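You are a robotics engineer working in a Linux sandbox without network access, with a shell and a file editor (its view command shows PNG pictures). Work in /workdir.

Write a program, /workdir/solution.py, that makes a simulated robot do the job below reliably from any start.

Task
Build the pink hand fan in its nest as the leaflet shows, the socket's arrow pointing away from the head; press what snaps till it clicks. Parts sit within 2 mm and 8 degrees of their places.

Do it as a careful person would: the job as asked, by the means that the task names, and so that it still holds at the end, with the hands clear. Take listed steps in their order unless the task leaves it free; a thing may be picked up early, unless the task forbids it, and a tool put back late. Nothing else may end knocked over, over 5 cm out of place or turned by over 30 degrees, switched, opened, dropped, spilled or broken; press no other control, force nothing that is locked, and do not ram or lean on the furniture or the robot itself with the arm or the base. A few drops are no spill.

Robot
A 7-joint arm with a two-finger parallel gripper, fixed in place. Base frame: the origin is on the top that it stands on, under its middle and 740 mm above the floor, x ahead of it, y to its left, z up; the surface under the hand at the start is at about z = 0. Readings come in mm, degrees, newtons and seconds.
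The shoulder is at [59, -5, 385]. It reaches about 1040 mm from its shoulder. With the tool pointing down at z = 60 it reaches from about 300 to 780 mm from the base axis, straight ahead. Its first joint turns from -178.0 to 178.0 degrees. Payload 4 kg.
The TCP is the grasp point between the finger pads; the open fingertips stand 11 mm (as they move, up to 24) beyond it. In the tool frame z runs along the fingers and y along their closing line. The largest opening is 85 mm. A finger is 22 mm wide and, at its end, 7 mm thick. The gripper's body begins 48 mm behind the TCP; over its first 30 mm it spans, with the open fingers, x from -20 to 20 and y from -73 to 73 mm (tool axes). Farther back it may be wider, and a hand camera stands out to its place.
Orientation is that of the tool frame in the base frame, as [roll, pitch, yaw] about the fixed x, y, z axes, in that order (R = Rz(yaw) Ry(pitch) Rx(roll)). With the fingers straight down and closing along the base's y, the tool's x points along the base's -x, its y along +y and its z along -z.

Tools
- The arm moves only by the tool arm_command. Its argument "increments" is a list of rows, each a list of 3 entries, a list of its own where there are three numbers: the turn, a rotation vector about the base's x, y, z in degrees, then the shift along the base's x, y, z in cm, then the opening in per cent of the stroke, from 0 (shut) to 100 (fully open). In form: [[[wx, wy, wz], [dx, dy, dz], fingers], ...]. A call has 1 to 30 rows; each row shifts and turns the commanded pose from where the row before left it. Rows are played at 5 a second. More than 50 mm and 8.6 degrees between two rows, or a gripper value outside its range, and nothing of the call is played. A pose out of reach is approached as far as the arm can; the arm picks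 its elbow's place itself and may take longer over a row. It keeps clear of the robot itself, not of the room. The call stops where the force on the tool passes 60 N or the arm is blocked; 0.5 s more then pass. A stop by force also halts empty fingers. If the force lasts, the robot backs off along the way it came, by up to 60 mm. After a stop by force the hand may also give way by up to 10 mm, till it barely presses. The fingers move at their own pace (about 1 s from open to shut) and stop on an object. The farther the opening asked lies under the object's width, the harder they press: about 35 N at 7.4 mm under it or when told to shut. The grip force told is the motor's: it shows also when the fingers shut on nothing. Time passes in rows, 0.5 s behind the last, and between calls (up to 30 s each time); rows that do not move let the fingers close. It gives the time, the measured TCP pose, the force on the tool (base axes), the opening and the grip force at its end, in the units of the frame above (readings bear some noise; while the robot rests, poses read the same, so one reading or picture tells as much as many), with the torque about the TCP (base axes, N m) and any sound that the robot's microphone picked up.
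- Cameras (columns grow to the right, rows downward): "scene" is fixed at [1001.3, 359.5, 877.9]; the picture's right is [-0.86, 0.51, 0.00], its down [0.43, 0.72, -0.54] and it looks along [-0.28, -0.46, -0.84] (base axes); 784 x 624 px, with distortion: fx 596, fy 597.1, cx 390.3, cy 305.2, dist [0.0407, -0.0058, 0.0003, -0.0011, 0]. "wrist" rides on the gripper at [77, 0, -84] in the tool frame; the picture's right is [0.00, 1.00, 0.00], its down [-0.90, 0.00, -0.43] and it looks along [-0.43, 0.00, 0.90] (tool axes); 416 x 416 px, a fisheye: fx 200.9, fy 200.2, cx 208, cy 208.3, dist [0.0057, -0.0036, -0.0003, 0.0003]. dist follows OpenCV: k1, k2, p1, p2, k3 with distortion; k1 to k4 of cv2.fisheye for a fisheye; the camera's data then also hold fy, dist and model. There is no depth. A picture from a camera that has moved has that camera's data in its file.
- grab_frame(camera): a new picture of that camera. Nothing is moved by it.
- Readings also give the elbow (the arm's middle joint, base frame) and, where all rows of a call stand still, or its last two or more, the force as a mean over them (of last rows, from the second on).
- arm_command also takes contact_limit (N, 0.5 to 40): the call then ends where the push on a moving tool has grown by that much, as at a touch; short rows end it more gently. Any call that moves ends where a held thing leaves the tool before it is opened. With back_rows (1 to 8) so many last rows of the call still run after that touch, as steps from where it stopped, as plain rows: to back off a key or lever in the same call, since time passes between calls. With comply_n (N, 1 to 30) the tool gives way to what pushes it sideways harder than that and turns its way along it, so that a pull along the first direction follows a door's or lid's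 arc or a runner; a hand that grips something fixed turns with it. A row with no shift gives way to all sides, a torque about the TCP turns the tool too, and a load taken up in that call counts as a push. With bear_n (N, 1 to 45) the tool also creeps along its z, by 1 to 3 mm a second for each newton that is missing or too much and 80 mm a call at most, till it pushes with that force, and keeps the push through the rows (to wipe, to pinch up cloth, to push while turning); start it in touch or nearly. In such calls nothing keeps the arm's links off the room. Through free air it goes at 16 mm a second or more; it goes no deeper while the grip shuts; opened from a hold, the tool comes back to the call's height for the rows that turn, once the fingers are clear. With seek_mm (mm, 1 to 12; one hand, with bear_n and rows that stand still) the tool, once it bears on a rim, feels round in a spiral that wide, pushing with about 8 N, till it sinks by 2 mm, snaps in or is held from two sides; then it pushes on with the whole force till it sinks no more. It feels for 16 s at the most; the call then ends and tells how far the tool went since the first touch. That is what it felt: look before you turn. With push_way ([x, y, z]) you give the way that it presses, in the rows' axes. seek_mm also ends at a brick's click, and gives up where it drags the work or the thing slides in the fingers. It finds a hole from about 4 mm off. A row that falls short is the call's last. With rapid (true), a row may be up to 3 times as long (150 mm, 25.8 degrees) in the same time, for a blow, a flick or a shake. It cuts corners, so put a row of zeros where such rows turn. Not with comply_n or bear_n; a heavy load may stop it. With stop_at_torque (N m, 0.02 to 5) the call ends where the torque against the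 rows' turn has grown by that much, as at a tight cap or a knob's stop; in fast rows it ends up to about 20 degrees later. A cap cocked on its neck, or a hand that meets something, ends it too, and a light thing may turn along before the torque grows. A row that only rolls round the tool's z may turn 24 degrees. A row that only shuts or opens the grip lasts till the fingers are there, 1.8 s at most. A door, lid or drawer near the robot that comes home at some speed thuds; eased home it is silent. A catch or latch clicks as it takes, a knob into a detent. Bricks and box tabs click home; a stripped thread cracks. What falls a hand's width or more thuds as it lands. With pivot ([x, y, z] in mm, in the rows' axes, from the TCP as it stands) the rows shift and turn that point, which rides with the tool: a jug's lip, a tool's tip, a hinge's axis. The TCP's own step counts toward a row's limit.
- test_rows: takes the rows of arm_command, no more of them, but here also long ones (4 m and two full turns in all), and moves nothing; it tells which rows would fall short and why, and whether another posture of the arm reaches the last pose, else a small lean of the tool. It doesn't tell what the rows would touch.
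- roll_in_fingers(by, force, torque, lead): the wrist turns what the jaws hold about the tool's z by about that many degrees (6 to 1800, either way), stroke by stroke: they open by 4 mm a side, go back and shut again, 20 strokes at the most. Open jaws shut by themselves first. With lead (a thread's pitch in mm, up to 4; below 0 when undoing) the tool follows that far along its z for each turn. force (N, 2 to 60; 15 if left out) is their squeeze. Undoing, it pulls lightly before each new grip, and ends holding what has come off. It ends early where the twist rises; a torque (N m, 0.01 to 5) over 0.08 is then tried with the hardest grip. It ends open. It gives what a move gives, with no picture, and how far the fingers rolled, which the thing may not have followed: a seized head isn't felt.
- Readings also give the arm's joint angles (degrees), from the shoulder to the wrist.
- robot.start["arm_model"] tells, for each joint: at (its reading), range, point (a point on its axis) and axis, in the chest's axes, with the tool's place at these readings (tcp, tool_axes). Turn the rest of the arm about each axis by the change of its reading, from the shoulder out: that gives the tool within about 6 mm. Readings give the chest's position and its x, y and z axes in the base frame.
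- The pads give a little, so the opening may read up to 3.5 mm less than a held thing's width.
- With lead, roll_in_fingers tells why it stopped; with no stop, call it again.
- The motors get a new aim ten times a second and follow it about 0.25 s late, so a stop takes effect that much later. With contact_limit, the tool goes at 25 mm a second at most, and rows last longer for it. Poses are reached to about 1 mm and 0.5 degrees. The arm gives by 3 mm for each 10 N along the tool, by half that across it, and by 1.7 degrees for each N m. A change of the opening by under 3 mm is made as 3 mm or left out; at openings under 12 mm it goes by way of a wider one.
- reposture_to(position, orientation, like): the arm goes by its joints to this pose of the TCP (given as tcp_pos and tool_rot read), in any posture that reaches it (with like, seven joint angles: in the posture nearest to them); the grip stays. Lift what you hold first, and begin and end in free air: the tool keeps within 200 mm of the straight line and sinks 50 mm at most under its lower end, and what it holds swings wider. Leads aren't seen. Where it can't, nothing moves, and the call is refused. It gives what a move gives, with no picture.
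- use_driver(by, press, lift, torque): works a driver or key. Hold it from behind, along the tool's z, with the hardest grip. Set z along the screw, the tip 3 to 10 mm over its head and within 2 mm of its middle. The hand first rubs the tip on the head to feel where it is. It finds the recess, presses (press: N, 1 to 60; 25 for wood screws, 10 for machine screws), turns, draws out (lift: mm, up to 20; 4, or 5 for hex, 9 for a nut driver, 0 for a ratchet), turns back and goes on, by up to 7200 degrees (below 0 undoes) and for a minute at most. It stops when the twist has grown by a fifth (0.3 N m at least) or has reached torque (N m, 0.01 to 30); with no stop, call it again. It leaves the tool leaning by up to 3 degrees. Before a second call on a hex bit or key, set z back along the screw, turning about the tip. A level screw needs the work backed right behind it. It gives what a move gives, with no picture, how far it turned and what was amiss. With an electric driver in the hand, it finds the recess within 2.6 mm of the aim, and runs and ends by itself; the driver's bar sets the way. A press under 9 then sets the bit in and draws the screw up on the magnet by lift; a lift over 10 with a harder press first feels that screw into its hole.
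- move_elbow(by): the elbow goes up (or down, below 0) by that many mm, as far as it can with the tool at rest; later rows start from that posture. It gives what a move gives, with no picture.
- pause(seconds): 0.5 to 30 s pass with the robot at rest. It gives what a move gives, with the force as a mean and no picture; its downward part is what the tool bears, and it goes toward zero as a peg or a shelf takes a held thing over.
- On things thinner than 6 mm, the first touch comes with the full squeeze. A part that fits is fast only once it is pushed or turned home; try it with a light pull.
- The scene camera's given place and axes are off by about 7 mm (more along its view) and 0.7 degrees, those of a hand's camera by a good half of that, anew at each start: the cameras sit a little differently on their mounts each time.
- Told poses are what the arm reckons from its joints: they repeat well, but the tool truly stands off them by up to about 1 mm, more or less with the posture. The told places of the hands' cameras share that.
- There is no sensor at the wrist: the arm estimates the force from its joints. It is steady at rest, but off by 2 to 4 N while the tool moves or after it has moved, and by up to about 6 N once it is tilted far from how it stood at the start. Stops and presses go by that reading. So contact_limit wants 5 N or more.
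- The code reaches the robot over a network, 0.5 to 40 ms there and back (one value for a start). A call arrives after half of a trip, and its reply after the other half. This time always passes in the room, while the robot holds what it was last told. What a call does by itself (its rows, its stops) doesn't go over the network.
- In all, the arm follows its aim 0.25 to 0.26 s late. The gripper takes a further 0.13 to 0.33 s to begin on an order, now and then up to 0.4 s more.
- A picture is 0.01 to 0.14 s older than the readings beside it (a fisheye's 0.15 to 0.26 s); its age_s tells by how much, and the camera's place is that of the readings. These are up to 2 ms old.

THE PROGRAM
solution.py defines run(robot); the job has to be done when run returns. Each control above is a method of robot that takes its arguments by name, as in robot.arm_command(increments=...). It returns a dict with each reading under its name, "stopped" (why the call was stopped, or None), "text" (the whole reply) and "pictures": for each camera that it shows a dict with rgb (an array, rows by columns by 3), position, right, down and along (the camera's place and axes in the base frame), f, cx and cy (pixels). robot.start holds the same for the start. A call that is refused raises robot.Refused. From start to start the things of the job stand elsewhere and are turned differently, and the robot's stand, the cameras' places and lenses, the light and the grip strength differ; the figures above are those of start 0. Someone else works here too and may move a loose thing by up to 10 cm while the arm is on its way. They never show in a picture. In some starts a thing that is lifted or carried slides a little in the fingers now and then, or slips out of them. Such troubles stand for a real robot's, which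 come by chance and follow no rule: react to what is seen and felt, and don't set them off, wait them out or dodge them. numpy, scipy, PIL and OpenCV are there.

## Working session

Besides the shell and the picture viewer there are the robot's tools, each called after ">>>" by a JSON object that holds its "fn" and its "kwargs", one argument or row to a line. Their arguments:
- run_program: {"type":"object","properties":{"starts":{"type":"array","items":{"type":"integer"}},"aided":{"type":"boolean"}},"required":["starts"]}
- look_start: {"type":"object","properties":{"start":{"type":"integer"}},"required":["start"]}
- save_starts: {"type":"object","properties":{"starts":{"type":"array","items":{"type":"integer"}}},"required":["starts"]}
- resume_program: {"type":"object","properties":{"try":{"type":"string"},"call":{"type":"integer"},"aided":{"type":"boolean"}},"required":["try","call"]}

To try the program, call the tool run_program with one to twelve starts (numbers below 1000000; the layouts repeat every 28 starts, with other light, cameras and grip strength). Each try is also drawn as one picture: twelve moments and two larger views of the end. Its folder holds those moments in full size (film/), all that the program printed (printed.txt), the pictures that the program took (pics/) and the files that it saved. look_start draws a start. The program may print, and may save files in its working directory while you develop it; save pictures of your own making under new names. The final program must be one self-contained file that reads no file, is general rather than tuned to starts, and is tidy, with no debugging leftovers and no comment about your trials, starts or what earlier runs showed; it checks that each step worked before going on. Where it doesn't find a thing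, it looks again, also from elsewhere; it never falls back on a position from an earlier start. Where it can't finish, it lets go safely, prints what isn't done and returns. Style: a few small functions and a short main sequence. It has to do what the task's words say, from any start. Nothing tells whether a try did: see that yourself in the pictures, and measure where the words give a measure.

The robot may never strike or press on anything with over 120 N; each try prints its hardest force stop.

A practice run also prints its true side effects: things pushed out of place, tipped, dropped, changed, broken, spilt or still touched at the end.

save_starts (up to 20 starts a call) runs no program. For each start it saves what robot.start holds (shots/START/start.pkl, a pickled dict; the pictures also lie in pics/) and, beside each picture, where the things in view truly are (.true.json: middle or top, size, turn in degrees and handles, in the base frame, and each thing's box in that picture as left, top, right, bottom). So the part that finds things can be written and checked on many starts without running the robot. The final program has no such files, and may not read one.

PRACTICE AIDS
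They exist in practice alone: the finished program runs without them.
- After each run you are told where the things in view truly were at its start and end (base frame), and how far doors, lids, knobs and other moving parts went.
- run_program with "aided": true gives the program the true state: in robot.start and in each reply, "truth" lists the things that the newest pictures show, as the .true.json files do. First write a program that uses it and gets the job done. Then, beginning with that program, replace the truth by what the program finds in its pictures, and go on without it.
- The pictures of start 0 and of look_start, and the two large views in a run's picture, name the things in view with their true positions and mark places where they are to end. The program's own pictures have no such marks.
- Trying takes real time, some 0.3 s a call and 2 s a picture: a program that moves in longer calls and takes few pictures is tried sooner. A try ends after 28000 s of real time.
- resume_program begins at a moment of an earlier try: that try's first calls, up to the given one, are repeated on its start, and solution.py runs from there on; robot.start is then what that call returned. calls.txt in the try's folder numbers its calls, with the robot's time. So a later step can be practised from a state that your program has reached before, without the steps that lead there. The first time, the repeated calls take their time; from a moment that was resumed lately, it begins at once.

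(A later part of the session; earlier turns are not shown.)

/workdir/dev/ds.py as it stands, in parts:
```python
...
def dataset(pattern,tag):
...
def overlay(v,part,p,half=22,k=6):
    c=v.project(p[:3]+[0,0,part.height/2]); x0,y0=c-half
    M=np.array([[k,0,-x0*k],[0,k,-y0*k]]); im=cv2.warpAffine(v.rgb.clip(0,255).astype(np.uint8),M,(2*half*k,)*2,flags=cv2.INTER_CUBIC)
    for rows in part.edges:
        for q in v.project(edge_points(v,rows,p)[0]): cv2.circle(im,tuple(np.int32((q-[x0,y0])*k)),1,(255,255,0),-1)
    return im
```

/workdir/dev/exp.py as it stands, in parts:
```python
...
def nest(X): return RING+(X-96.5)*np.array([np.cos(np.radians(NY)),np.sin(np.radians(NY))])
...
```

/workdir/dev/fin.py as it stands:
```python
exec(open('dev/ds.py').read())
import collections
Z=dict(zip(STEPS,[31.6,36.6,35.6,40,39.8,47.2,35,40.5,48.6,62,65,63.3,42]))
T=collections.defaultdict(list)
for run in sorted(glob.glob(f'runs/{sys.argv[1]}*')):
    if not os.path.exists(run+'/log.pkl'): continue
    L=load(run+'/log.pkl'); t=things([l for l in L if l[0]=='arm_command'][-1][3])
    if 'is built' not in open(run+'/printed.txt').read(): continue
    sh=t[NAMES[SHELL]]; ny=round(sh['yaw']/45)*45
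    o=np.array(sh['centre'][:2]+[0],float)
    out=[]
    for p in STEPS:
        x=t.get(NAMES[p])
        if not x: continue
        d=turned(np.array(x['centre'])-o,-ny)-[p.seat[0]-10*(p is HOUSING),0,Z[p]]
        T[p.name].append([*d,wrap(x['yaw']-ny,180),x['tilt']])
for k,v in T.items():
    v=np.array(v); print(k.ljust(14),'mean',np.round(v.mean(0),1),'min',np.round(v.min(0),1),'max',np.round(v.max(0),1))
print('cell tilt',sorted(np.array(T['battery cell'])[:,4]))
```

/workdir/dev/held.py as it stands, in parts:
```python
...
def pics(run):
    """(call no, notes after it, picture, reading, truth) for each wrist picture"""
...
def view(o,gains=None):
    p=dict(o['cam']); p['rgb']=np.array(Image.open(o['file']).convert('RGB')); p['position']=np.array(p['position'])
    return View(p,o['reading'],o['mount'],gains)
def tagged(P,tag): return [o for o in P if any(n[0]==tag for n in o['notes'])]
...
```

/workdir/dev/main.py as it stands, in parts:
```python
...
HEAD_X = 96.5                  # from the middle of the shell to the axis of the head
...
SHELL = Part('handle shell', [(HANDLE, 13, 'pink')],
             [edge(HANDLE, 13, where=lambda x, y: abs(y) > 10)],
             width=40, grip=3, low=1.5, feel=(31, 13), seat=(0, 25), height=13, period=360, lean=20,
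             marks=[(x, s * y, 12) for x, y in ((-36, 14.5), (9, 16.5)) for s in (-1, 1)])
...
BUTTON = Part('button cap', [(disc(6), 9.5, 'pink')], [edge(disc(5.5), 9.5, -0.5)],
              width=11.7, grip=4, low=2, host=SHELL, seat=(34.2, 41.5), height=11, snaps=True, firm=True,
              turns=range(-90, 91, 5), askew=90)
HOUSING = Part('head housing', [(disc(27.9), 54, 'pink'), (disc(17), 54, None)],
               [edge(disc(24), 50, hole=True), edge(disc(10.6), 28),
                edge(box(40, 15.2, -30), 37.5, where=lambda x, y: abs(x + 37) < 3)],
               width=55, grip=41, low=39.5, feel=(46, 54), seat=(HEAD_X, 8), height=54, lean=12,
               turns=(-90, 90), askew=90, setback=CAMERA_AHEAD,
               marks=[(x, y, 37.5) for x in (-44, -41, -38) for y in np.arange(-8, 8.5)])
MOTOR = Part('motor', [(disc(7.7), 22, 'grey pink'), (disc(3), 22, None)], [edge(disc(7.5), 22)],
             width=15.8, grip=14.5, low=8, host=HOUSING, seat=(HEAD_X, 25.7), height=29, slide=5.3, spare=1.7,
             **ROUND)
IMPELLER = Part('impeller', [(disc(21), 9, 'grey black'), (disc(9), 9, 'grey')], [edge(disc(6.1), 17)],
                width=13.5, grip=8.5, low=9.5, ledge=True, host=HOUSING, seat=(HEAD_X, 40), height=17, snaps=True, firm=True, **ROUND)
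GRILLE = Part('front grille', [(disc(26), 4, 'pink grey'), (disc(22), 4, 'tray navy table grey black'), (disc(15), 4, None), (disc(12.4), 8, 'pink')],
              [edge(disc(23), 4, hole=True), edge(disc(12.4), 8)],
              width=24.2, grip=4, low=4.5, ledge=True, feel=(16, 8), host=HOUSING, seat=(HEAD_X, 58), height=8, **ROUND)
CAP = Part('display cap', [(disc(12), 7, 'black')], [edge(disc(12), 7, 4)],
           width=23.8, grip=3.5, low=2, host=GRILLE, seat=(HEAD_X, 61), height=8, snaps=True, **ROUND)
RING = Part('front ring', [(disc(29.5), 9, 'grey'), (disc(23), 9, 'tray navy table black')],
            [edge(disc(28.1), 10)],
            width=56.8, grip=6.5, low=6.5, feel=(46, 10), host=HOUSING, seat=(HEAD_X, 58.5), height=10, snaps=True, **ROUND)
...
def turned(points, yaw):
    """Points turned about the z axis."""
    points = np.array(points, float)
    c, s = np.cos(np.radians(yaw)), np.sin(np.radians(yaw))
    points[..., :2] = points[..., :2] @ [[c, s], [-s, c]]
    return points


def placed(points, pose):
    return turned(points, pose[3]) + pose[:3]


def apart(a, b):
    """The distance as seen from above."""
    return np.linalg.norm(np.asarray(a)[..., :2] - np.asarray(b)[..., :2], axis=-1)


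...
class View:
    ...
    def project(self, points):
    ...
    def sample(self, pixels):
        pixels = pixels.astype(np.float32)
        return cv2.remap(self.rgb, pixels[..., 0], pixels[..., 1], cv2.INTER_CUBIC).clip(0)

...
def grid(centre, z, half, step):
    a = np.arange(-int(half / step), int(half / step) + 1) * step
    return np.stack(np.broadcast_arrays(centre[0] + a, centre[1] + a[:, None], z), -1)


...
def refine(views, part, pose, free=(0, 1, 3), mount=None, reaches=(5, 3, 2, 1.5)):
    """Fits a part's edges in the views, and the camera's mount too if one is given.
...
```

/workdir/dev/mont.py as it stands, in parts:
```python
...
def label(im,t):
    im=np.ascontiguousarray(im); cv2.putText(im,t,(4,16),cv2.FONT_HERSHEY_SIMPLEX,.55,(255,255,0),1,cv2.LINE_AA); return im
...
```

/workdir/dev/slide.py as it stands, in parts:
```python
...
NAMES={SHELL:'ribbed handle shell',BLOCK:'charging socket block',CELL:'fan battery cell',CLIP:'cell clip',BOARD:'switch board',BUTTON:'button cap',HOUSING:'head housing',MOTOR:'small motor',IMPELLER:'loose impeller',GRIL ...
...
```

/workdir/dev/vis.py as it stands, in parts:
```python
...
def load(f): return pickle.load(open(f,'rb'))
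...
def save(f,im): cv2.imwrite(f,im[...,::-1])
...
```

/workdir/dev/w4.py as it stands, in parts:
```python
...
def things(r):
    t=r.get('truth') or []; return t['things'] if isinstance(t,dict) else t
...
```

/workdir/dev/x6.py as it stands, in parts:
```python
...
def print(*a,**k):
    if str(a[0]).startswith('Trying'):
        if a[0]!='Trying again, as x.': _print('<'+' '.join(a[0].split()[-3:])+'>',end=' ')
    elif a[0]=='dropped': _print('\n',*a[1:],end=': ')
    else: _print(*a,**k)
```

```bash
cd /workdir && python3 dev/summ.py 043 20; python3 dev/fin.py 043; grep -n "display cap" runs/043_start46/log.txt; cat > /tmp/t.py <<'EOF'
exec(open('dev/ds.py').read())
ims=[]
for run,o,n,part,tp,V in dataset('043_start4','fit'):
    if part in (CAP,BUTTON,GRILLE,MOTOR,RING,IMPELLER) and n[2]>0.4:
        v=V(); p=np.array(n[3]); a=v.sample(v.project(grid(p,4+part.height-1,32,0.25))).clip(0,255)
        if part is CAP: a=(a*2.5).clip(0,255)
        ims.append(label(a.astype(np.uint8),f'{part.name} {tp[3]:.0f}'))
save('v/a.png',mgrid(ims,5))
EOF
python3 /tmp/t.py
```

```text
== runs/043_start17 grasps 16 cpu 27 The fan is built.

== runs/043_start41 grasps 15 cpu 28 The fan is built.
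   118 touch head housing [0.46 -1.19 7.20]
   119 STOP stopped in row 3: it sank and bears again, or is held from two sides; the commanded pose is now the measured one
   119 odd sought head housing [-1.74 -0.30 -0.30]
== runs/043_start46 grasps 20 cpu 30 Trying again, as the battery cell was lost on its way.
Trying again, a
   68 STOP stopped in row 4: the held thing left the tool; the commanded pose is now the measured one
   71 pressed battery cell -16.22
   72 odd take out battery cell -16.22
   80 odd strays battery cell [600.6 -119.3 0.00 101.5 68.65 20.61] [601.3 -124.2 0.00 98.20 65.00 18.00]
   85 grasp battery cell [-0.02 -0.28 6.50] 17.90 [-0.20 0.40 1.70]
   226 odd grasp display cap [0.43 -0.57 0.34] 0.00
   229 fit display cap 0.00 [631.7 131.2 0.00 0.00]
   231 fit display cap 0.00 [644.1 99.46 0.00 0.00]
   250 pressed display cap 1.08
   259 touch front ring [-0.40 -0.61 3.60]
   260 odd sought front ring [0.99 1.29 0.20]
== runs/043_start53 grasps 14 cpu 30 The fan is built.

== runs/043_start61 grasps 14 cpu 29 The fan is built.

== runs/043_start65 grasps 15 cpu 28 The fan is built.
   210 STOP stopped in row 1: the held thing left the tool; the commanded pose is now the measured one
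== runs/043_start66 grasps 14 cpu 29 The fan is built.
   107 touch head housing [0.04 -0.56 7.60]
   108 STOP stopped in row 3: it sank and bears again, or is held from two sides; the commanded pose is now the measured one
   108 odd sought head housing [-0.76 0.55 -0.20]
   207 touch handle cover [-0.66 0.02 6.10]
   208 STOP stopped in row 3: it sank and bears again, or is held from two sides; the commanded pose is now the measured one
   208 odd sought handle cover [1.64 0.91 0.10]
== runs/043_start67 grasps 15 cpu 28 The fan is built.
   201 touch front ring [-0.20 -0.68 2.60]
== runs/043_start68 grasps 15 cpu 28 The fan is built.
   193 pressed display cap 1.18
== runs/043_start69 grasps 16 cpu 29 Trying again, as the front ring was lost on its way.
The fan is built.
   119 touch head housing [0.65 -0.67 7.30]
   120 STOP stopped in row 3: it sank and bears again, or is held from two sides; the commanded pose is now the measured one
   120 odd sought head housing [-0.85 -0.16 -0.10]
   202 STOP stopped in row 5: the held thing left the tool; the commanded pose is now the measured one
handle shell   mean [0.  0.  0.4 0.  0. ] min [0.  0.  0.4 0.  0. ] max [0.  0.  0.4 0.  0. ]
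socket block   mean [-0.5 -0.1  0.4 -0.1  0. ] min [-0.7 -1.   0.4 -1.   0. ] max [0.3 1.  0.4 0.  0. ]
battery cell   mean [-0.5 -0.1  0.4  0.  17.7] min [-0.6 -1.   0.4  0.  10. ] max [-0.5  1.   0.4  0.  79. ]
cell clip      mean [-0.1  0.   0.  -0.1  0. ] min [-0.4 -0.7  0.  -1.   0. ] max [0.6 1.  0.  0.  0. ]
switch board   mean [-0.  -0.1  0.2  0.   0. ] min [-0.2 -1.   0.2 -1.   0. ] max [0.8 1.  0.2 1.  0. ]
button cap     mean [-0.  -0.1 -0.2  0.1  0. ] min [-0.2 -1.  -0.2 -1.   0. ] max [ 0.8  1.  -0.2  1.   0. ]
head housing   mean [ 0.4  0.   0.  -0.2  0. ] min [-0.5  0.   0.  -1.   0. ] max [1.2 0.  0.  1.  0. ]
motor          mean [-0.   0.   0.5 -0.9  0. ] min [-0.5 -0.7  0.5 -6.   0. ] max [0.5 1.  0.5 2.  0. ]
impeller       mean [ 0.2  0.   0.4 -0.8  0. ] min [-0.5 -0.7  0.4 -3.   0. ] max [0.5 1.  0.4 1.  0. ]
front grille   mean [-0.4 -0.4  0.  -0.3  0. ] min [-1.5 -1.4  0.  -3.   0. ] max [0.5 1.  0.  1.  0. ]
display cap    mean [-0.4 -0.5  0.2 -2.4  0. ] min [ -1.5  -2.    0.  -21.    0. ] max [0.5 1.  1.  1.  0. ]
front ring     mean [-0.1  0.1 -0.3 -0.6  0. ] min [-0.5  0.  -0.3 -3.   0. ] max [ 0.5  1.  -0.3  2.   0. ]
handle cover   mean [0.4 0.  0.  0.  0. ] min [0.4 0.  0.  0.  0. ] max [0.4 0.  0.  0.  0. ]
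cell tilt [np.float64(10.0), np.float64(11.0), np.float64(11.0), np.float64(11.0), np.float64(11.0), np.float64(11.0), np.float64(11.0), np.float64(11.0), np.float64(11.0), np.float64(79.0)]
102: 221 candidate display cap 0.64 [641.1 118.5 4.00 0.00]
103: 223 fit display cap 0.72 [641.7 118.2 4.00 60.14]
104: 226 grasp display cap [0.43 -0.57 0.34] 0.00 [-0.60 -1.10 1.00]
105: 226 odd grasp display cap [0.43 -0.57 0.34] 0.00
106: 229 fit display cap 0.00 [631.7 131.2 0.00 0.00]
107: 229 candidate display cap 0.64 [641.1 118.5 4.00 0.00]
108: 231 fit display cap 0.00 [644.1 99.46 0.00 0.00]
109: 237 candidate display cap 0.72 [700.6 70.71 4.00 0.00]
110: 239 fit display cap 0.71 [700.8 70.72 4.00 60.14]
111: 242 grasp display cap [0.49 0.48 0.04] 23.80 [-1.20 -1.00 1.30]
112: 244 carried display cap None 23.80
113: 245 touch display cap [0.15 -0.16 0.90]
115: 250 pressed display cap 1.08
```

View /workdir/v/a.png

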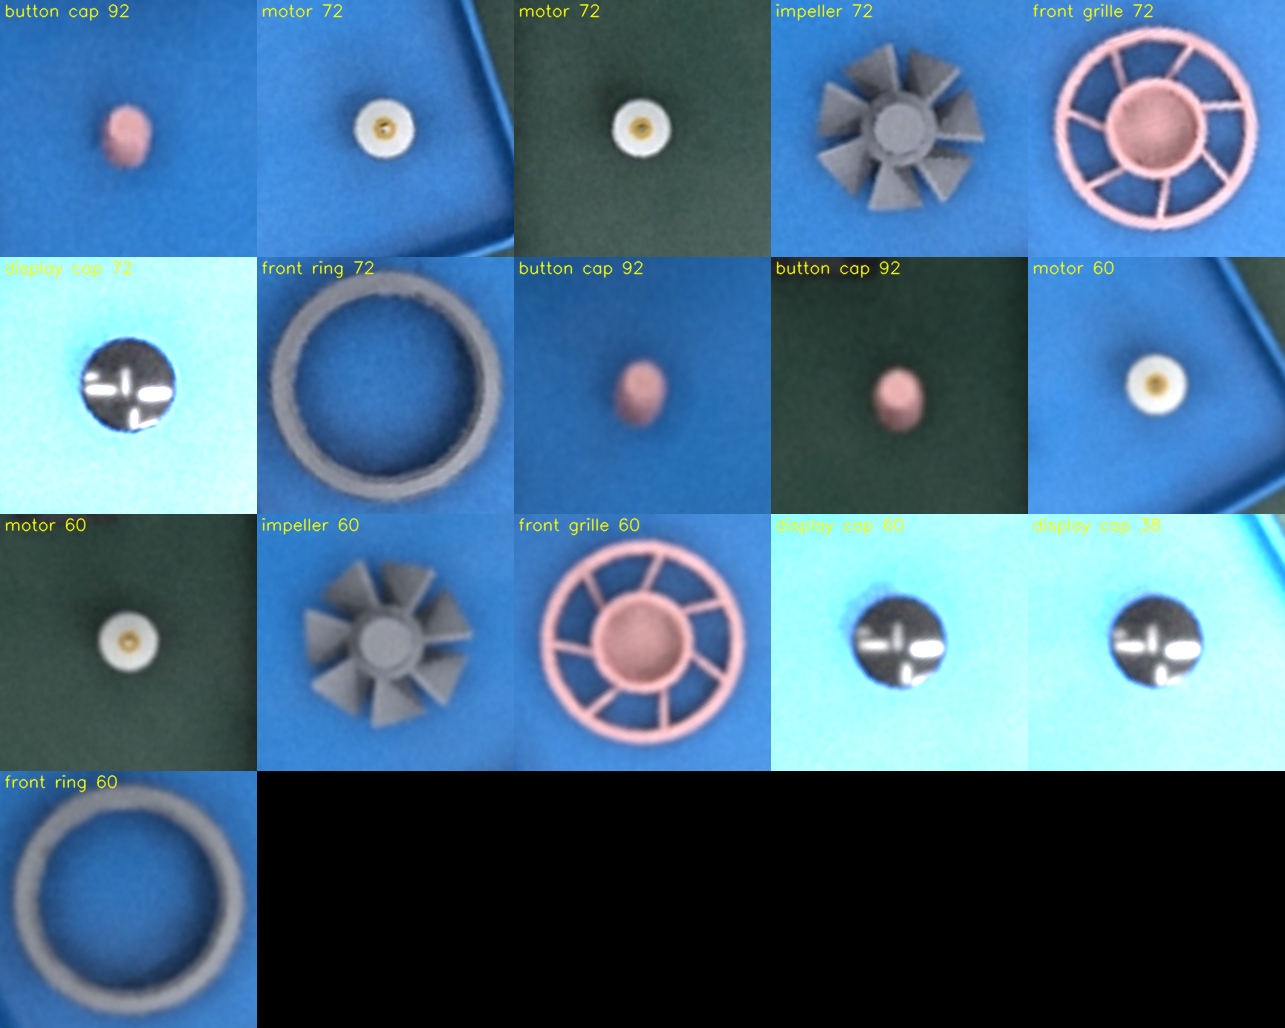

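```bash
cd /workdir && cat > /tmp/t.py <<'EOF'
exec(open('dev/ds.py').read())
A=[]
for run in sorted(glob.glob('runs/035*')+glob.glob('runs/036*')+glob.glob('runs/040*')+glob.glob('runs/043*')):
    if 'is built' not in open(run+'/printed.txt').read(): continue
    L=load(run+'/log.pkl'); N={}
    for l in L:
        if l[0]=='note' and len(l[2])>2 and isinstance(l[2][1],str): N[l[2][0],l[2][1]]=l[2][2]
    t=things([l for l in L if l[0]=='arm_command'][-1][3]); sh=t[NAMES[SHELL]]; ny=round(sh['yaw']/45)*45; o=np.array(sh['centre'][:2]+[0],float)
    d=lambda p:turned(np.array(t[NAMES[p]]['centre'])-o,-ny)-[96.5,0,0]
    print(run[5:],ny,'H',np.round(N['check','head housing'][:2],1),'touchG',np.round(N['touch','front grille'],1),'G',np.round(N['check','front grille'][:2],1),'touchC',np.round(N['touch','display cap'],1),'pC',round(N.get(('pressed','display cap'),9),1),'true G',np.round(d(GRILLE),1),'C',np.round(d(CAP),1),t[NAMES[CAP]]['tilt'])
    A.append(np.r_[N['check','front grille'][:2],d(GRILLE)[:2],d(CAP)[:2]])
print(np.mean(A,0),np.std(A,0))
EOF
python3 /tmp/t.py
```

```text
035_start28 90 H [-0.3 -0.6] touchG [ 0.2 -0.3 -0.1] G [ 0.1 -0.1] touchC [-0.3 -0.8  0.5] pC -0.2 true G [-0.5 -1.  62. ] C [-0.5 -1.  65. ] 0
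035_start29 90 H [-0.1 -0.9] touchG [ 0.4 -0.5  1.6] G [-0.4 -0.5] touchC [-0.2 -1.2  1.6] pC 9 true G [-0.5  0.  62. ] C [-0.5  0.  65. ] 0
035_start30 90 H [ 0.3 -0.8] touchG [-0.   0.7  0.1] G [ 0. -0.] touchC [0.4 0.1 1.9] pC 0.4 true G [-2.5  0.  62. ] C [-2.5  0.  65. ] 0
035_start31 90 H [-0.3 -0.3] touchG [-0.1 -0.5 -0.7] G [0.1 0.2] touchC [ 0.3 -0.7  0.9] pC -0.1 true G [ 0.5  0.  62. ] C [ 0.5  0.  65. ] 0
035_start32 180 H [-0.4 -1.1] touchG [ 0.4 -0.1  0.3] G [ 0.6 -0.4] touchC [-0.3  0.6  1.1] pC -0.1 true G [-0.5 -1.  62. ] C [-0.5 -1.  65. ] 0
035_start33 90 H [-0.1 -0.6] touchG [-0.1 -0.5 -0.3] G [0.  1.4] touchC [0.2 0.2 1.2] pC -0.1 true G [ 0.5  0.  62. ] C [ 0.5  0.  65. ] 0
035_start34 90 H [ 0.1 -0.1] touchG [ 0.2 -0.2 -0.3] G [0.1 1.3] touchC [ 0.  -1.   0.9] pC -0.1 true G [-1.5  0.  62. ] C [-1.5  0.  65. ] 0
035_start35 90 H [-0.3 -0.5] touchG [ 0.2 -0.7 -0.4] G [ 0.3 -0.5] touchC [0.1 0.2 1. ] pC -0.3 true G [-0.5  0.  62. ] C [-0.5  0.  65. ] 0
035_start36 90 H [-0.7 -0.9] touchG [ 0.3 -0.  -0.5] G [-0.1  0.1] touchC [-0.1 -0.9  1. ] pC 0.1 true G [-0.5  0.  62. ] C [-0.5  0.  65. ] 0
035_start37 135 H [-0.3 -0.7] touchG [ 0.5  0.1 -0.7] G [ 0.1 -0.5] touchC [-0.   0.1  1. ] pC -0.1 true G [-1.  -0.7 62. ] C [-1.  -0.7 65. ] 0
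035_start39 90 H [-0.3 -0.4] touchG [ 0.4 -0.6 -0.2] G [0.2 0.1] touchC [ 0.3 -0.7  1.4] pC -0.0 true G [ 0.5 -1.  62. ] C [ 0.5 -1.  65. ] 0
035_start40 90 H [ 0.3 -0.4] touchG [-0.4 -1.3  2.4] G [-0.9 -0.5] touchC [-0.2 -0.4  1.5] pC 1.0 true G [-1.5  0.  62. ] C [-1.5  0.  66. ] 0
036_start42 90 H [ 0.4 -0.4] touchG [-0.5 -0.6  0.1] G [-0.2 -0.7] touchC [ 0.3 -0.4  1.1] pC 0.1 true G [-0.5  0.  62. ] C [-0.5  0.  65. ] 0
036_start43 90 H [-0.7 -0.4] touchG [-0.8  0.4  3.3] G [ 1.6 -1.1] touchC [-0.1 -0.6  1. ] pC -0.1 true G [-1.5  1.  62. ] C [-1.5  1.  65. ] 0
036_start44 90 H [ 0.2 -0.6] touchG [-0.3  0.4  0.3] G [-0.  -1.2] touchC [-0.  -0.3  1. ] pC 0.1 true G [-0.5 -1.  62. ] C [-0.5 -1.  65. ] 0
036_start45 90 H [-0.5 -0.6] touchG [-0.1 -0.6 -0.4] G [ 0.  -0.9] touchC [-0.  -0.5  1.2] pC -0.1 true G [-1.5 -2.  62. ] C [-1.5 -2.  65. ] 0
036_start47 90 H [-0.6 -0.2] touchG [-0.1  0.1 -0.4] G [-0.5 -0.4] touchC [ 0.3 -0.2  0.9] pC -0.0 true G [-0.5 -1.  62. ] C [-0.5 -1.  65. ] 0
036_start48 90 H [ 0.5 -0.4] touchG [-0.5  0.1  0.1] G [-0.6 -1. ] touchC [-0.2 -0.3  0.9] pC 0.1 true G [-0.5  0.  62. ] C [-0.5  0.  65. ] 0
036_start49 90 H [ 0.3 -0.4] touchG [-0.  -0.8 -0.2] G [-0.7 -1. ] touchC [-0.  -0.5  1. ] pC -0.2 true G [-1.5 -2.  62. ] C [-1.5 -2.  65. ] 0
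036_start50 90 H [ 0.7 -0.8] touchG [-0.3 -0.4  0.1] G [-0.3 -0.5] touchC [-0.3 -0.6  1.5] pC 1.3 true G [ 0.5  0.  62. ] C [ 0.5  0.  66. ] 0
036_start51 90 H [-0.1 -1. ] touchG [-0.3 -0.3  0.2] G [-0.2 -0.6] touchC [ 0.4 -0.4  0.8] pC 0.8 true G [-0.5  2.  62. ] C [-0.5  2.  66. ] 0
036_start52 90 H [-0.5 -0.4] touchG [ 0.3 -0.2  0.1] G [0.3 0.2] touchC [-0.1 -0.3  0.9] pC -0.3 true G [-0.5  1.  62. ] C [-0.5  1.  65. ] 0
040_start54 90 H [ 0.8 -0.3] touchG [ 0.   0.1 -0.1] G [-0.3 -0.3] touchC [ 0.7 -0.1  1.2] pC 0.2 true G [-0.5  0.  62. ] C [-0.5  0.  65. ] 0
040_start55 90 H [-0.  -0.3] touchG [-0.5  0.3 -0.1] G [-0.3 -0.5] touchC [-0.3 -0.1  0.9] pC -0.3 true G [-1.5  1.  62. ] C [-1.5  1.  65. ] 0
040_start56 90 H [-0.5 -0.2] touchG [-0.1 -0.8 -0.1] G [ 0.5 -0.6] touchC [ 0.2 -0.3  1.5] pC -0.1 true G [-0.5  0.  62. ] C [-0.5  0.  65. ] 0
040_start57 90 H [-0.  -0.8] touchG [ 0.2 -0.1  0. ] G [ 0.  -1.5] touchC [0.4 0.3 1.3] pC -0.0 true G [-0.5  0.  62. ] C [-0.5  0.  65. ] 0
040_start58 90 H [ 0.5 -0.5] touchG [-0.3  0.2 -0.1] G [-0.6  0.1] touchC [-0.4 -0.6  1.2] pC 0.1 true G [-0.5  0.  62. ] C [-0.5  0.  65. ] 0
040_start59 90 H [-0.4 -0.5] touchG [0.6 0.7 0. ] G [-0.6 -0.2] touchC [-0.  -0.4  1.4] pC -0.2 true G [-1.5 -1.  62. ] C [-1.5 -1.  65. ] 0
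040_start60 -180 H [ 0.2 -0.5] touchG [ 0.   0.8 -0.4] G [-0.5 -0.2] touchC [-0.5  0.2  1.4] pC -0.1 true G [-0.5 -0.  62. ] C [-0.5 -0.  65. ] 0
040_start62 90 H [-0.1 -0.5] touchG [ 0.2 -0.6  0. ] G [-0.4 -0.6] touchC [-0.  -0.4  1.2] pC 0.2 true G [-1.5 -1.  62. ] C [-1.5 -1.  65. ] 0
040_start63 90 H [-0.  -0.7] touchG [ 0.2 -0.8 -0.2] G [-0.5  0.1] touchC [ 0.1 -1.3  1.1] pC 0.1 true G [-0.5 -1.  62. ] C [-0.5 -1.  65. ] 0
040_start64 90 H [-0.7 -0.6] touchG [ 0.2 -0.3  0. ] G [ 0.1 -0.2] touchC [-0.3 -0.7  0.9] pC 0.1 true G [-0.5 -1.  62. ] C [-0.5 -1.  65. ] 0
043_start17 90 H [-0.7 -0.7] touchG [ 0.2 -0.4 -0.4] G [-0.3 -0.4] touchC [-0.1 -0.8  1.4] pC -0.1 true G [-1.5 -1.  62. ] C [-1.5 -1.  65. ] 0
043_start41 90 H [-0.6 -0.5] touchG [ 0.2 -1.  -0.1] G [ 0.8 -0.4] touchC [-0.2 -0.5  0.8] pC 0.1 true G [ 0.5  0.  62. ] C [ 0.5  0.  65. ] 0
043_start46 90 H [-0.3 -0.5] touchG [0.2 0.1 0.2] G [-0.2 -0.7] touchC [ 0.2 -0.2  0.9] pC 1.1 true G [-0.5  1.  62. ] C [-0.5  1.  66. ] 0
043_start53 90 H [ 0.4 -0.7] touchG [-0.4 -1.   0.1] G [-0.2 -0.6] touchC [-0.5 -0.   0.9] pC -0.0 true G [-0.5  0.  62. ] C [-0.5  0.  65. ] 0
043_start61 90 H [-0.2 -0.4] touchG [ 0.4 -0.3  0. ] G [ 0.2 -0.9] touchC [ 0.2 -0.5  1.2] pC -0.0 true G [ 0.5 -1.  62. ] C [ 0.5 -1.  65. ] 0
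043_start65 135 H [-0.2 -0.8] touchG [-0.3 -0.8 -0.2] G [ 0.2 -0.9] touchC [-0.1 -0.   0.9] pC -0.1 true G [-0.3 -1.4 62. ] C [-0.3 -1.4 65. ] 0
043_start66 90 H [-0.4 -0.1] touchG [-0.2  0.2  0.1] G [-0.3 -0.2] touchC [ 0.5 -0.   0.9] pC 0.1 true G [-1.5  0.  62. ] C [-1.5  0.  65. ] 0
043_start67 90 H [ 0.2 -0.7] touchG [ 0.7  0.1 -0.3] G [ 0.2 -0.5] touchC [ 0.4 -0.6  0.8] pC -0.0 true G [ 0.5 -1.  62. ] C [ 0.5 -1.  65. ] 0
043_start68 90 H [-0.4 -0.8] touchG [0.1 0.1 0.1] G [-0.2 -1.1] touchC [ 0.2 -0.3  1.5] pC 1.2 true G [-0.5 -1.  62. ] C [-0.5 -2.  66. ] 0
043_start69 90 H [-0.9 -0.1] touchG [ 0.2 -0.8  0.2] G [ 0.5 -0.2] touchC [ 0.4 -0.6  1. ] pC -0.1 true G [-0.5  0.  62. ] C [-0.5  0.  65. ] 0
[-0.06 -0.39 -0.63 -0.31 -0.63 -0.34] [0.44 0.55 0.7  0.81 0.7  0.84]
```

```bash
cd /workdir && cat > /tmp/t.py <<'EOF'
exec(open('dev/ds.py').read())
for run in ['036_start51','036_start45','036_start49','035_start30','043_start68']:
    L=load(f'runs/{run}/log.pkl'); on=False; last=None; print(run)
    for l in L:
        if l[0]=='note':
            if l[2][0]=='carried' and l[2][1]=='front grille': on=True
            if on and l[2][0] in('touch','pressed','odd sought'): print('      ',l[1],l[2][0],l[2][1])
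        elif on and l[0]=='arm_command':
            t=things(l[3]); row=[(t[NAMES[p]]['centre'],t[NAMES[p]]['yaw'],t[NAMES[p]]['tilt']) if NAMES[p] in t and (apart(t[NAMES[p]]['centre'],t.get(NAMES[HOUSING],t[NAMES[p]])['centre'])<15 or p is SHELL) and t[NAMES[p]]['centre'][2]<68 else None for p in (SHELL,HOUSING,GRILLE,CAP,RING)]
            if row!=last and row[1]: print(l[1],*[f'{r[0][0]:.0f},{r[0][1]:.0f},{r[0][2]:.0f} y{r[1]:.0f} t{r[2]} |' if r else '- |' for r in row]); last=row
print(t[NAMES[GRILLE]],t[NAMES[HOUSING]],t[NAMES[RING]],t[NAMES[CAP]])
EOF
python3 /tmp/t.py
```

```text
036_start51
171 665,-13,32 y90 t0 | 666,74,35 y90 t0 | 667,83,62 y90 t0 | - | - |
       171 touch front grille
       176 pressed front grille
187 665,-13,32 y90 t0 | 666,74,35 y90 t0 | 667,83,62 y90 t0 | 667,83,66 y90 t2 | - |
       187 touch display cap
188 665,-13,32 y90 t0 | 666,74,35 y90 t0 | 667,83,62 y90 t0 | 667,83,66 y91 t0 | - |
192 665,-13,32 y90 t0 | 665,74,35 y90 t0 | 666,83,62 y90 t0 | 667,83,66 y91 t0 | - |
       192 pressed display cap
193 665,-13,32 y90 t0 | 665,74,35 y90 t0 | 666,83,62 y90 t0 | 666,83,66 y91 t0 | - |
201 665,-13,32 y90 t0 | 666,74,35 y90 t0 | 667,83,62 y90 t0 | 667,83,66 y91 t0 | 667,81,67 y90 t0 |
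       201 touch front ring
202 665,-13,32 y90 t0 | 665,74,35 y92 t0 | 664,83,62 y93 t0 | 664,83,66 y94 t0 | 665,84,64 y89 t1 |
       202 odd sought front ring
203 665,-13,32 y90 t0 | 665,74,35 y92 t0 | 664,83,62 y93 t0 | 664,83,66 y93 t0 | 665,84,65 y89 t0 |
207 665,-13,32 y90 t0 | 665,74,35 y91 t0 | 664,83,62 y93 t0 | 665,83,66 y93 t0 | 665,84,63 y89 t0 |
       207 pressed front ring
218 666,-13,32 y90 t0 | 665,74,35 y91 t0 | 664,83,62 y93 t0 | 665,83,66 y93 t0 | 665,84,63 y89 t0 |
       218 touch handle cover
219 666,-13,32 y90 t0 | 665,74,35 y90 t0 | 664,83,62 y92 t0 | 664,83,66 y92 t0 | 665,84,63 y88 t0 |
036_start45
184 715,-163,32 y90 t0 | 715,-77,35 y89 t0 | 717,-67,62 y90 t0 | - | - |
       184 touch front grille
185 715,-163,32 y90 t0 | 715,-77,35 y89 t0 | 716,-67,62 y90 t0 | - | - |
188 715,-163,32 y90 t0 | 715,-77,35 y89 t0 | 717,-67,62 y90 t0 | - | - |
       189 pressed front grille
190 715,-163,32 y90 t0 | 715,-77,35 y89 t0 | 716,-67,62 y90 t0 | - | - |
200 715,-163,32 y90 t0 | 716,-77,35 y89 t0 | 717,-67,62 y90 t0 | 717,-67,66 y90 t1 | - |
       200 touch display cap
201 715,-163,32 y90 t0 | 715,-77,35 y89 t0 | 717,-67,62 y90 t0 | 717,-67,66 y89 t0 | - |
204 715,-163,32 y90 t0 | 715,-76,35 y89 t0 | 717,-67,62 y89 t0 | 717,-67,65 y89 t0 | - |
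       205 pressed display cap
214 715,-163,32 y90 t0 | 715,-77,35 y89 t0 | 717,-67,62 y89 t0 | 717,-67,65 y89 t0 | 716,-67,65 y90 t0 |
       214 touch front ring
218 715,-163,32 y90 t0 | 715,-77,35 y89 t0 | 716,-67,62 y89 t0 | 716,-67,65 y89 t0 | 716,-67,65 y90 t0 |
219 715,-163,32 y91 t0 | 715,-77,35 y89 t0 | 716,-67,62 y90 t0 | 716,-67,65 y90 t0 | 715,-67,63 y91 t0 |
       219 pressed front ring
220 715,-163,32 y91 t0 | 715,-77,35 y89 t0 | 716,-67,62 y89 t0 | 716,-67,65 y89 t0 | 715,-67,63 y90 t0 |
230 715,-163,32 y90 t0 | 715,-76,35 y89 t0 | 717,-67,62 y89 t0 | 717,-67,65 y89 t0 | 716,-67,63 y90 t0 |
       230 touch handle cover
232 715,-162,32 y91 t0 | 715,-76,35 y89 t0 | 717,-67,62 y89 t0 | 717,-67,65 y89 t0 | 716,-67,63 y90 t0 |
036_start49
160 665,-63,32 y90 t0 | 665,24,35 y90 t0 | 666,33,62 y90 t0 | - | - |
       160 touch front grille
164 665,-63,32 y90 t0 | 666,24,35 y90 t0 | 667,33,62 y90 t0 | - | - |
165 665,-63,32 y90 t0 | 665,24,35 y90 t0 | 666,33,62 y90 t0 | - | - |
       165 pressed front grille
176 665,-63,32 y90 t0 | 666,24,35 y90 t0 | 666,32,62 y90 t0 | 667,32,66 y90 t1 | - |
       176 touch display cap
177 665,-63,32 y90 t0 | 666,24,35 y90 t0 | 666,32,62 y90 t0 | 667,32,66 y90 t0 | - |
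180 666,-63,32 y90 t0 | 666,24,35 y90 t0 | 666,33,62 y90 t0 | 666,33,65 y90 t0 | - |
181 665,-63,32 y90 t0 | 666,24,35 y90 t0 | 667,33,62 y90 t0 | 667,33,65 y90 t0 | - |
       181 pressed display cap
182 665,-63,32 y90 t0 | 666,24,35 y90 t0 | 666,33,62 y90 t0 | 666,33,65 y90 t0 | - |
190 665,-63,32 y90 t0 | 666,24,35 y90 t0 | 666,33,62 y90 t0 | 666,33,65 y90 t0 | 666,33,65 y90 t0 |
       190 touch front ring
194 665,-63,32 y90 t0 | 666,24,35 y90 t0 | 666,33,62 y90 t0 | 666,33,65 y90 t0 | 666,33,64 y90 t0 |
195 665,-63,32 y90 t0 | 666,24,35 y90 t0 | 666,33,62 y90 t0 | 666,33,65 y90 t0 | 666,33,63 y90 t0 |
       195 pressed front ring
196 665,-63,32 y90 t0 | 665,24,35 y90 t0 | 666,33,62 y90 t0 | 666,33,65 y89 t0 | 665,33,63 y90 t0 |
206 665,-64,32 y90 t0 | 665,24,35 y90 t0 | 666,33,62 y90 t0 | 666,33,65 y89 t0 | 665,33,63 y90 t0 |
       206 touch handle cover
207 664,-63,32 y90 t1 | 665,24,35 y89 t0 | 666,32,62 y89 t0 | 666,32,65 y88 t0 | 665,33,63 y89 t0 |
       207 odd sought handle cover
208 664,-63,32 y90 t0 | 665,24,35 y89 t0 | 666,32,62 y89 t0 | 666,32,65 y88 t0 | 665,33,63 y89 t0 |
035_start30
162 615,-63,32 y90 t0 | 616,24,35 y90 t0 | 615,34,62 y90 t0 | - | - |
       162 touch front grille
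167 615,-63,32 y90 t0 | 615,24,35 y90 t0 | 615,34,62 y90 t0 | - | - |
       167 pressed front grille
178 615,-63,32 y90 t0 | 616,24,35 y90 t0 | 616,34,62 y90 t0 | 616,34,67 y90 t1 | - |
       178 touch display cap
179 615,-63,32 y90 t0 | 616,24,35 y90 t0 | 616,34,62 y90 t0 | 616,34,66 y90 t0 | - |
182 615,-63,32 y90 t0 | 616,24,35 y90 t0 | 616,34,62 y90 t0 | 616,34,65 y90 t0 | - |
       183 pressed display cap
192 615,-63,32 y90 t0 | 616,24,35 y90 t0 | 616,33,62 y91 t0 | 616,33,65 y90 t0 | 616,34,65 y90 t0 |
       192 touch front ring
196 615,-63,32 y90 t0 | 616,24,35 y90 t0 | 616,33,62 y91 t0 | 616,33,65 y90 t0 | 616,34,64 y90 t0 |
197 615,-63,32 y90 t0 | 615,24,35 y90 t0 | 616,34,62 y91 t0 | 616,34,65 y90 t0 | 615,34,63 y90 t0 |
       197 pressed front ring
198 615,-63,32 y90 t0 | 615,24,35 y91 t0 | 616,34,62 y91 t0 | 616,34,65 y90 t0 | 615,34,63 y90 t0 |
208 616,-63,32 y90 t0 | 615,25,35 y91 t0 | 616,34,62 y91 t0 | 616,34,65 y91 t0 | 615,34,63 y90 t0 |
       208 touch handle cover
209 615,-62,32 y90 t0 | 615,24,35 y90 t0 | 615,32,62 y90 t0 | 615,32,65 y90 t0 | 615,33,63 y89 t0 |
       209 odd sought handle cover
043_start68
172 715,-63,32 y90 t0 | 715,24,35 y90 t0 | 716,34,62 y90 t0 | - | - |
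       172 touch front grille
173 715,-63,32 y90 t0 | 715,24,35 y90 t0 | 715,33,62 y90 t0 | - | - |
176 715,-63,32 y90 t0 | 716,24,35 y90 t0 | 716,33,62 y90 t0 | - | - |
177 715,-63,32 y90 t0 | 716,24,35 y90 t0 | 717,33,62 y90 t0 | - | - |
       177 pressed front grille
188 715,-63,32 y90 t0 | 716,24,35 y90 t0 | 717,33,62 y90 t0 | 717,33,67 y90 t1 | - |
       188 touch display cap
189 715,-63,32 y90 t0 | 716,24,35 y90 t0 | 717,33,62 y90 t0 | 717,33,66 y90 t0 | - |
192 715,-63,32 y90 t0 | 716,24,35 y90 t0 | 717,33,62 y90 t0 | 717,33,66 y91 t0 | - |
       193 pressed display cap
194 715,-63,32 y90 t0 | 715,24,35 y90 t0 | 716,33,62 y90 t0 | 717,33,66 y91 t0 | - |
202 715,-63,32 y90 t0 | 716,23,35 y90 t0 | 717,33,62 y90 t0 | 717,33,66 y91 t0 | 716,33,65 y90 t0 |
       202 touch front ring
206 715,-63,32 y90 t0 | 716,23,35 y90 t0 | 717,33,62 y90 t0 | 717,33,66 y91 t0 | 716,33,64 y90 t0 |
207 715,-63,32 y90 t0 | 716,24,35 y90 t0 | 717,33,62 y90 t0 | 717,33,66 y91 t0 | 716,33,63 y90 t0 |
       207 pressed front ring
218 716,-63,32 y90 t0 | 716,24,35 y90 t0 | 717,33,62 y90 t0 | 717,33,66 y91 t0 | 716,33,63 y90 t0 |
       218 touch handle cover
219 715,-63,32 y90 t0 | 715,24,35 y89 t0 | 716,33,62 y90 t0 | 717,33,66 y91 t0 | 715,33,63 y89 t0 |
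{'name': 'front grille', 'centre': [716.0, 33.0, 62.0], 'size': [51.0, 50.0, 8.0], 'yaw': 90.0, 'tilt': 0, 'foot_top_z': [58.0, 66.0]} {'name': 'head housing', 'centre': [715.0, 24.0, 35.0], 'size': [75.0, 55.0, 54.0], 'yaw': 89.0, 'tilt': 0, 'foot_top_z': [8.0, 62.0]} {'name': 'front ring', 'centre': [715.0, 33.0, 63.0], 'size': [60.0, 60.0, 10.0], 'yaw': 89.0, 'tilt': 0, 'foot_top_z': [58.0, 69.0]} {'name': 'display cap', 'centre': [717.0, 33.0, 66.0], 'size': [24.0, 23.0, 8.0], 'yaw': 91.0, 'tilt': 0, 'foot_top_z': [62.0, 70.0]}
```

```bash
cd /workdir && cat > /tmp/t.py <<'EOF'
exec(open('dev/ds.py').read())
A=[]; ims=[]
for run in sorted(glob.glob('runs/036*')+glob.glob('runs/040*')+glob.glob('runs/043*')):
    if 'is built' not in open(run+'/printed.txt').read(): continue
    L=load(run+'/log.pkl'); nest=[np.array(l[2][1]) for l in L if l[0]=='note' and l[2][0]=='calibrated'][0]
    P=pics(run); o=[o for o in tagged(P,'check')][-1]; v=view(o,view(P[0]).gains); t=things(o)
    seat=lambda p:np.array([*placed([HEAD_X,0,p.seat[1]],nest),nest[3]])
    c,_,sc=refine([v],CAP,seat(CAP),(0,1),reaches=(4,3,2,1.5)); r,_,sr=refine([v],RING,seat(RING),(0,1),reaches=(3,2,1.5))
    tr=turned(np.array(t[NAMES[CAP]]['centre'])-t[NAMES[RING]]['centre'],-nest[3])[:2]
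    m=turned((c-r)[:2],-nest[3]); A.append(np.r_[m,tr,turned((r-seat(RING))[:2],-nest[3])])
    print(run[5:],np.round(m,1),np.round(tr,1),'ring',np.round(A[-1][4:],1),round(sc,2),round(sr,2))
    if len(ims)<8:
        im=overlay(v,CAP,c,half=62,k=3); ims.append(im)
A=np.array(A); print(A.mean(0),A.std(0),(A[:,:2]-A[:,2:4]).std(0))
save('v/a.png',mgrid(ims,4))
EOF
python3 /tmp/t.py
```

```text
036_start42 [ 0.9 -0.2] [1. 0.] ring [ 0.1 -0.5] 0.68 0.84
036_start43 [-0.4  0.1] [-1.  1.] ring [-0.  -0.9] 0.74 0.75
036_start44 [ 0.4 -0.6] [ 0. -1.] ring [ 0.  -0.6] 0.66 0.85
036_start45 [ 0.3 -1. ] [ 0. -1.] ring [-0.5 -0.3] 0.68 0.78
036_start47 [-2.4 -0.4] [ 0. -1.] ring [-0.3 -1.1] 0.44 0.79
036_start48 [ 0.3 -1. ] [-1. -1.] ring [ 0.5 -0.4] 0.76 0.8
036_start49 [-0.2 -0.7] [ 0. -1.] ring [ 0.2 -0.5] 0.68 0.82
036_start50 [ 0.9 -0.7] [-0. -1.] ring [ 0.7 -0.9] 0.58 0.81
036_start51 [0.5 0.5] [-1.  0.] ring [ 0.6 -0.1] 0.56 0.77
036_start52 [0.5 0. ] [0. 0.] ring [-0.2 -0.3] 0.64 0.81
040_start54 [ 0.1 -0.4] [-1. -1.] ring [ 0.5 -0.4] 0.68 0.83
040_start55 [-0.2 -0.1] [0. 0.] ring [ 0. -0.] 0.64 0.81
040_start56 [0.3 0. ] [0. 0.] ring [-0.1 -0.7] 0.74 0.74
040_start57 [ 0.8 -0.1] [0. 0.] ring [-0.4 -0.1] 0.68 0.78
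040_start58 [0.5 0.2] [0. 0.] ring [ 0.6 -0.2] 0.6 0.72
040_start59 [-0.1 -0.8] [-1. -1.] ring [-0.2 -0.2] 0.72 0.85
040_start60 [-0.1 -0.7] [-0. -1.] ring [0.3 0.5] 0.72 0.93
040_start62 [0.  0.1] [0. 0.] ring [-0.4 -0.3] 0.68 0.73
040_start63 [-0.1 -0.6] [0. 0.] ring [-0.1 -0.5] 0.68 0.86
040_start64 [ 0.7 -0.9] [ 0. -1.] ring [-0.3 -0.4] 0.7 0.86
043_start17 [-0.  -0.6] [-1. -0.] ring [-0.3 -1.1] 0.72 0.85
043_start41 [ 0.5 -0. ] [0. 0.] ring [ 0.6 -0.6] 0.64 0.84
043_start46 [1.2 0. ] [0. 0.] ring [-0.2 -0. ] 0.58 0.8
043_start53 [ 0.3 -0.3] [-0. -1.] ring [ 0.4 -0.4] 0.66 0.8
043_start61 [-1.4 -0.4] [ 1. -0.] ring [-0.1 -0.7] 0.64 0.78
043_start65 [ 0.1 -0.9] [ 0.  -1.4] ring [-1.  -0.8] 0.64 0.73
043_start66 [0.1 0.3] [0. 1.] ring [ 0.3 -0.5] 0.64 0.83
043_start67 [-0.7 -0.7] [ 1. -0.] ring [ 0.3 -0.5] 0.44 0.82
043_start68 [-1.5 -0.9] [ 0. -1.] ring [-0.2 -1. ] 0.5 0.8
043_start69 [ 0.7 -0.1] [-0. -1.] ring [-0.7 -0.3] 0.66 0.79
[ 0.07 -0.36 -0.1  -0.41  0.   -0.46] [0.75 0.42 0.54 0.63 0.41 0.34] [0.97 0.44]
```

View /workdir/v/a.png

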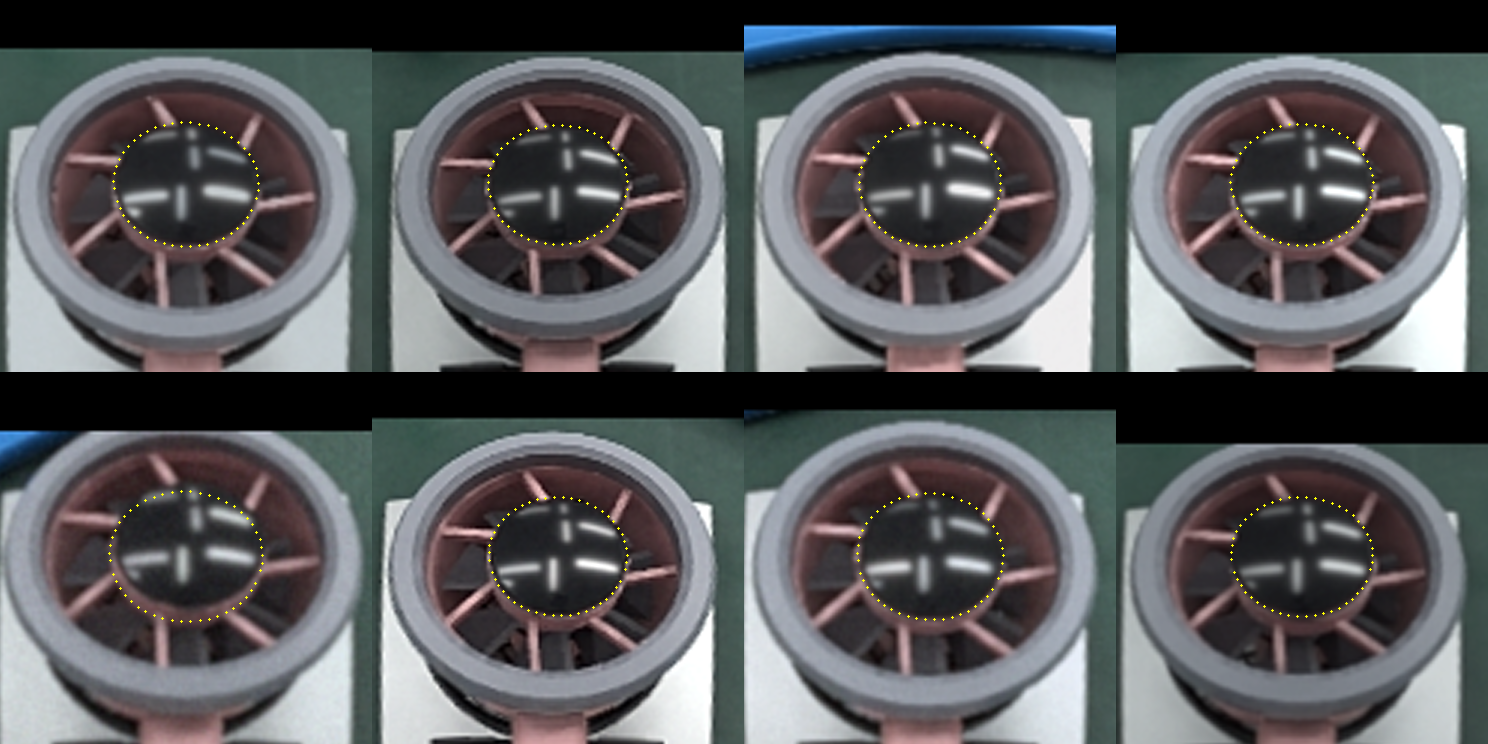

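```bash
cd /workdir && (cat dev/main.py dev/dbg.py dev/x6.py; echo "_SEED=1; _PARTS=[CLIP,BOARD,BUTTON,MOTOR,IMPELLER,GRILLE,CAP,RING]") > solution.py; python3 -c "import solution"
```

```text
(no output)
```

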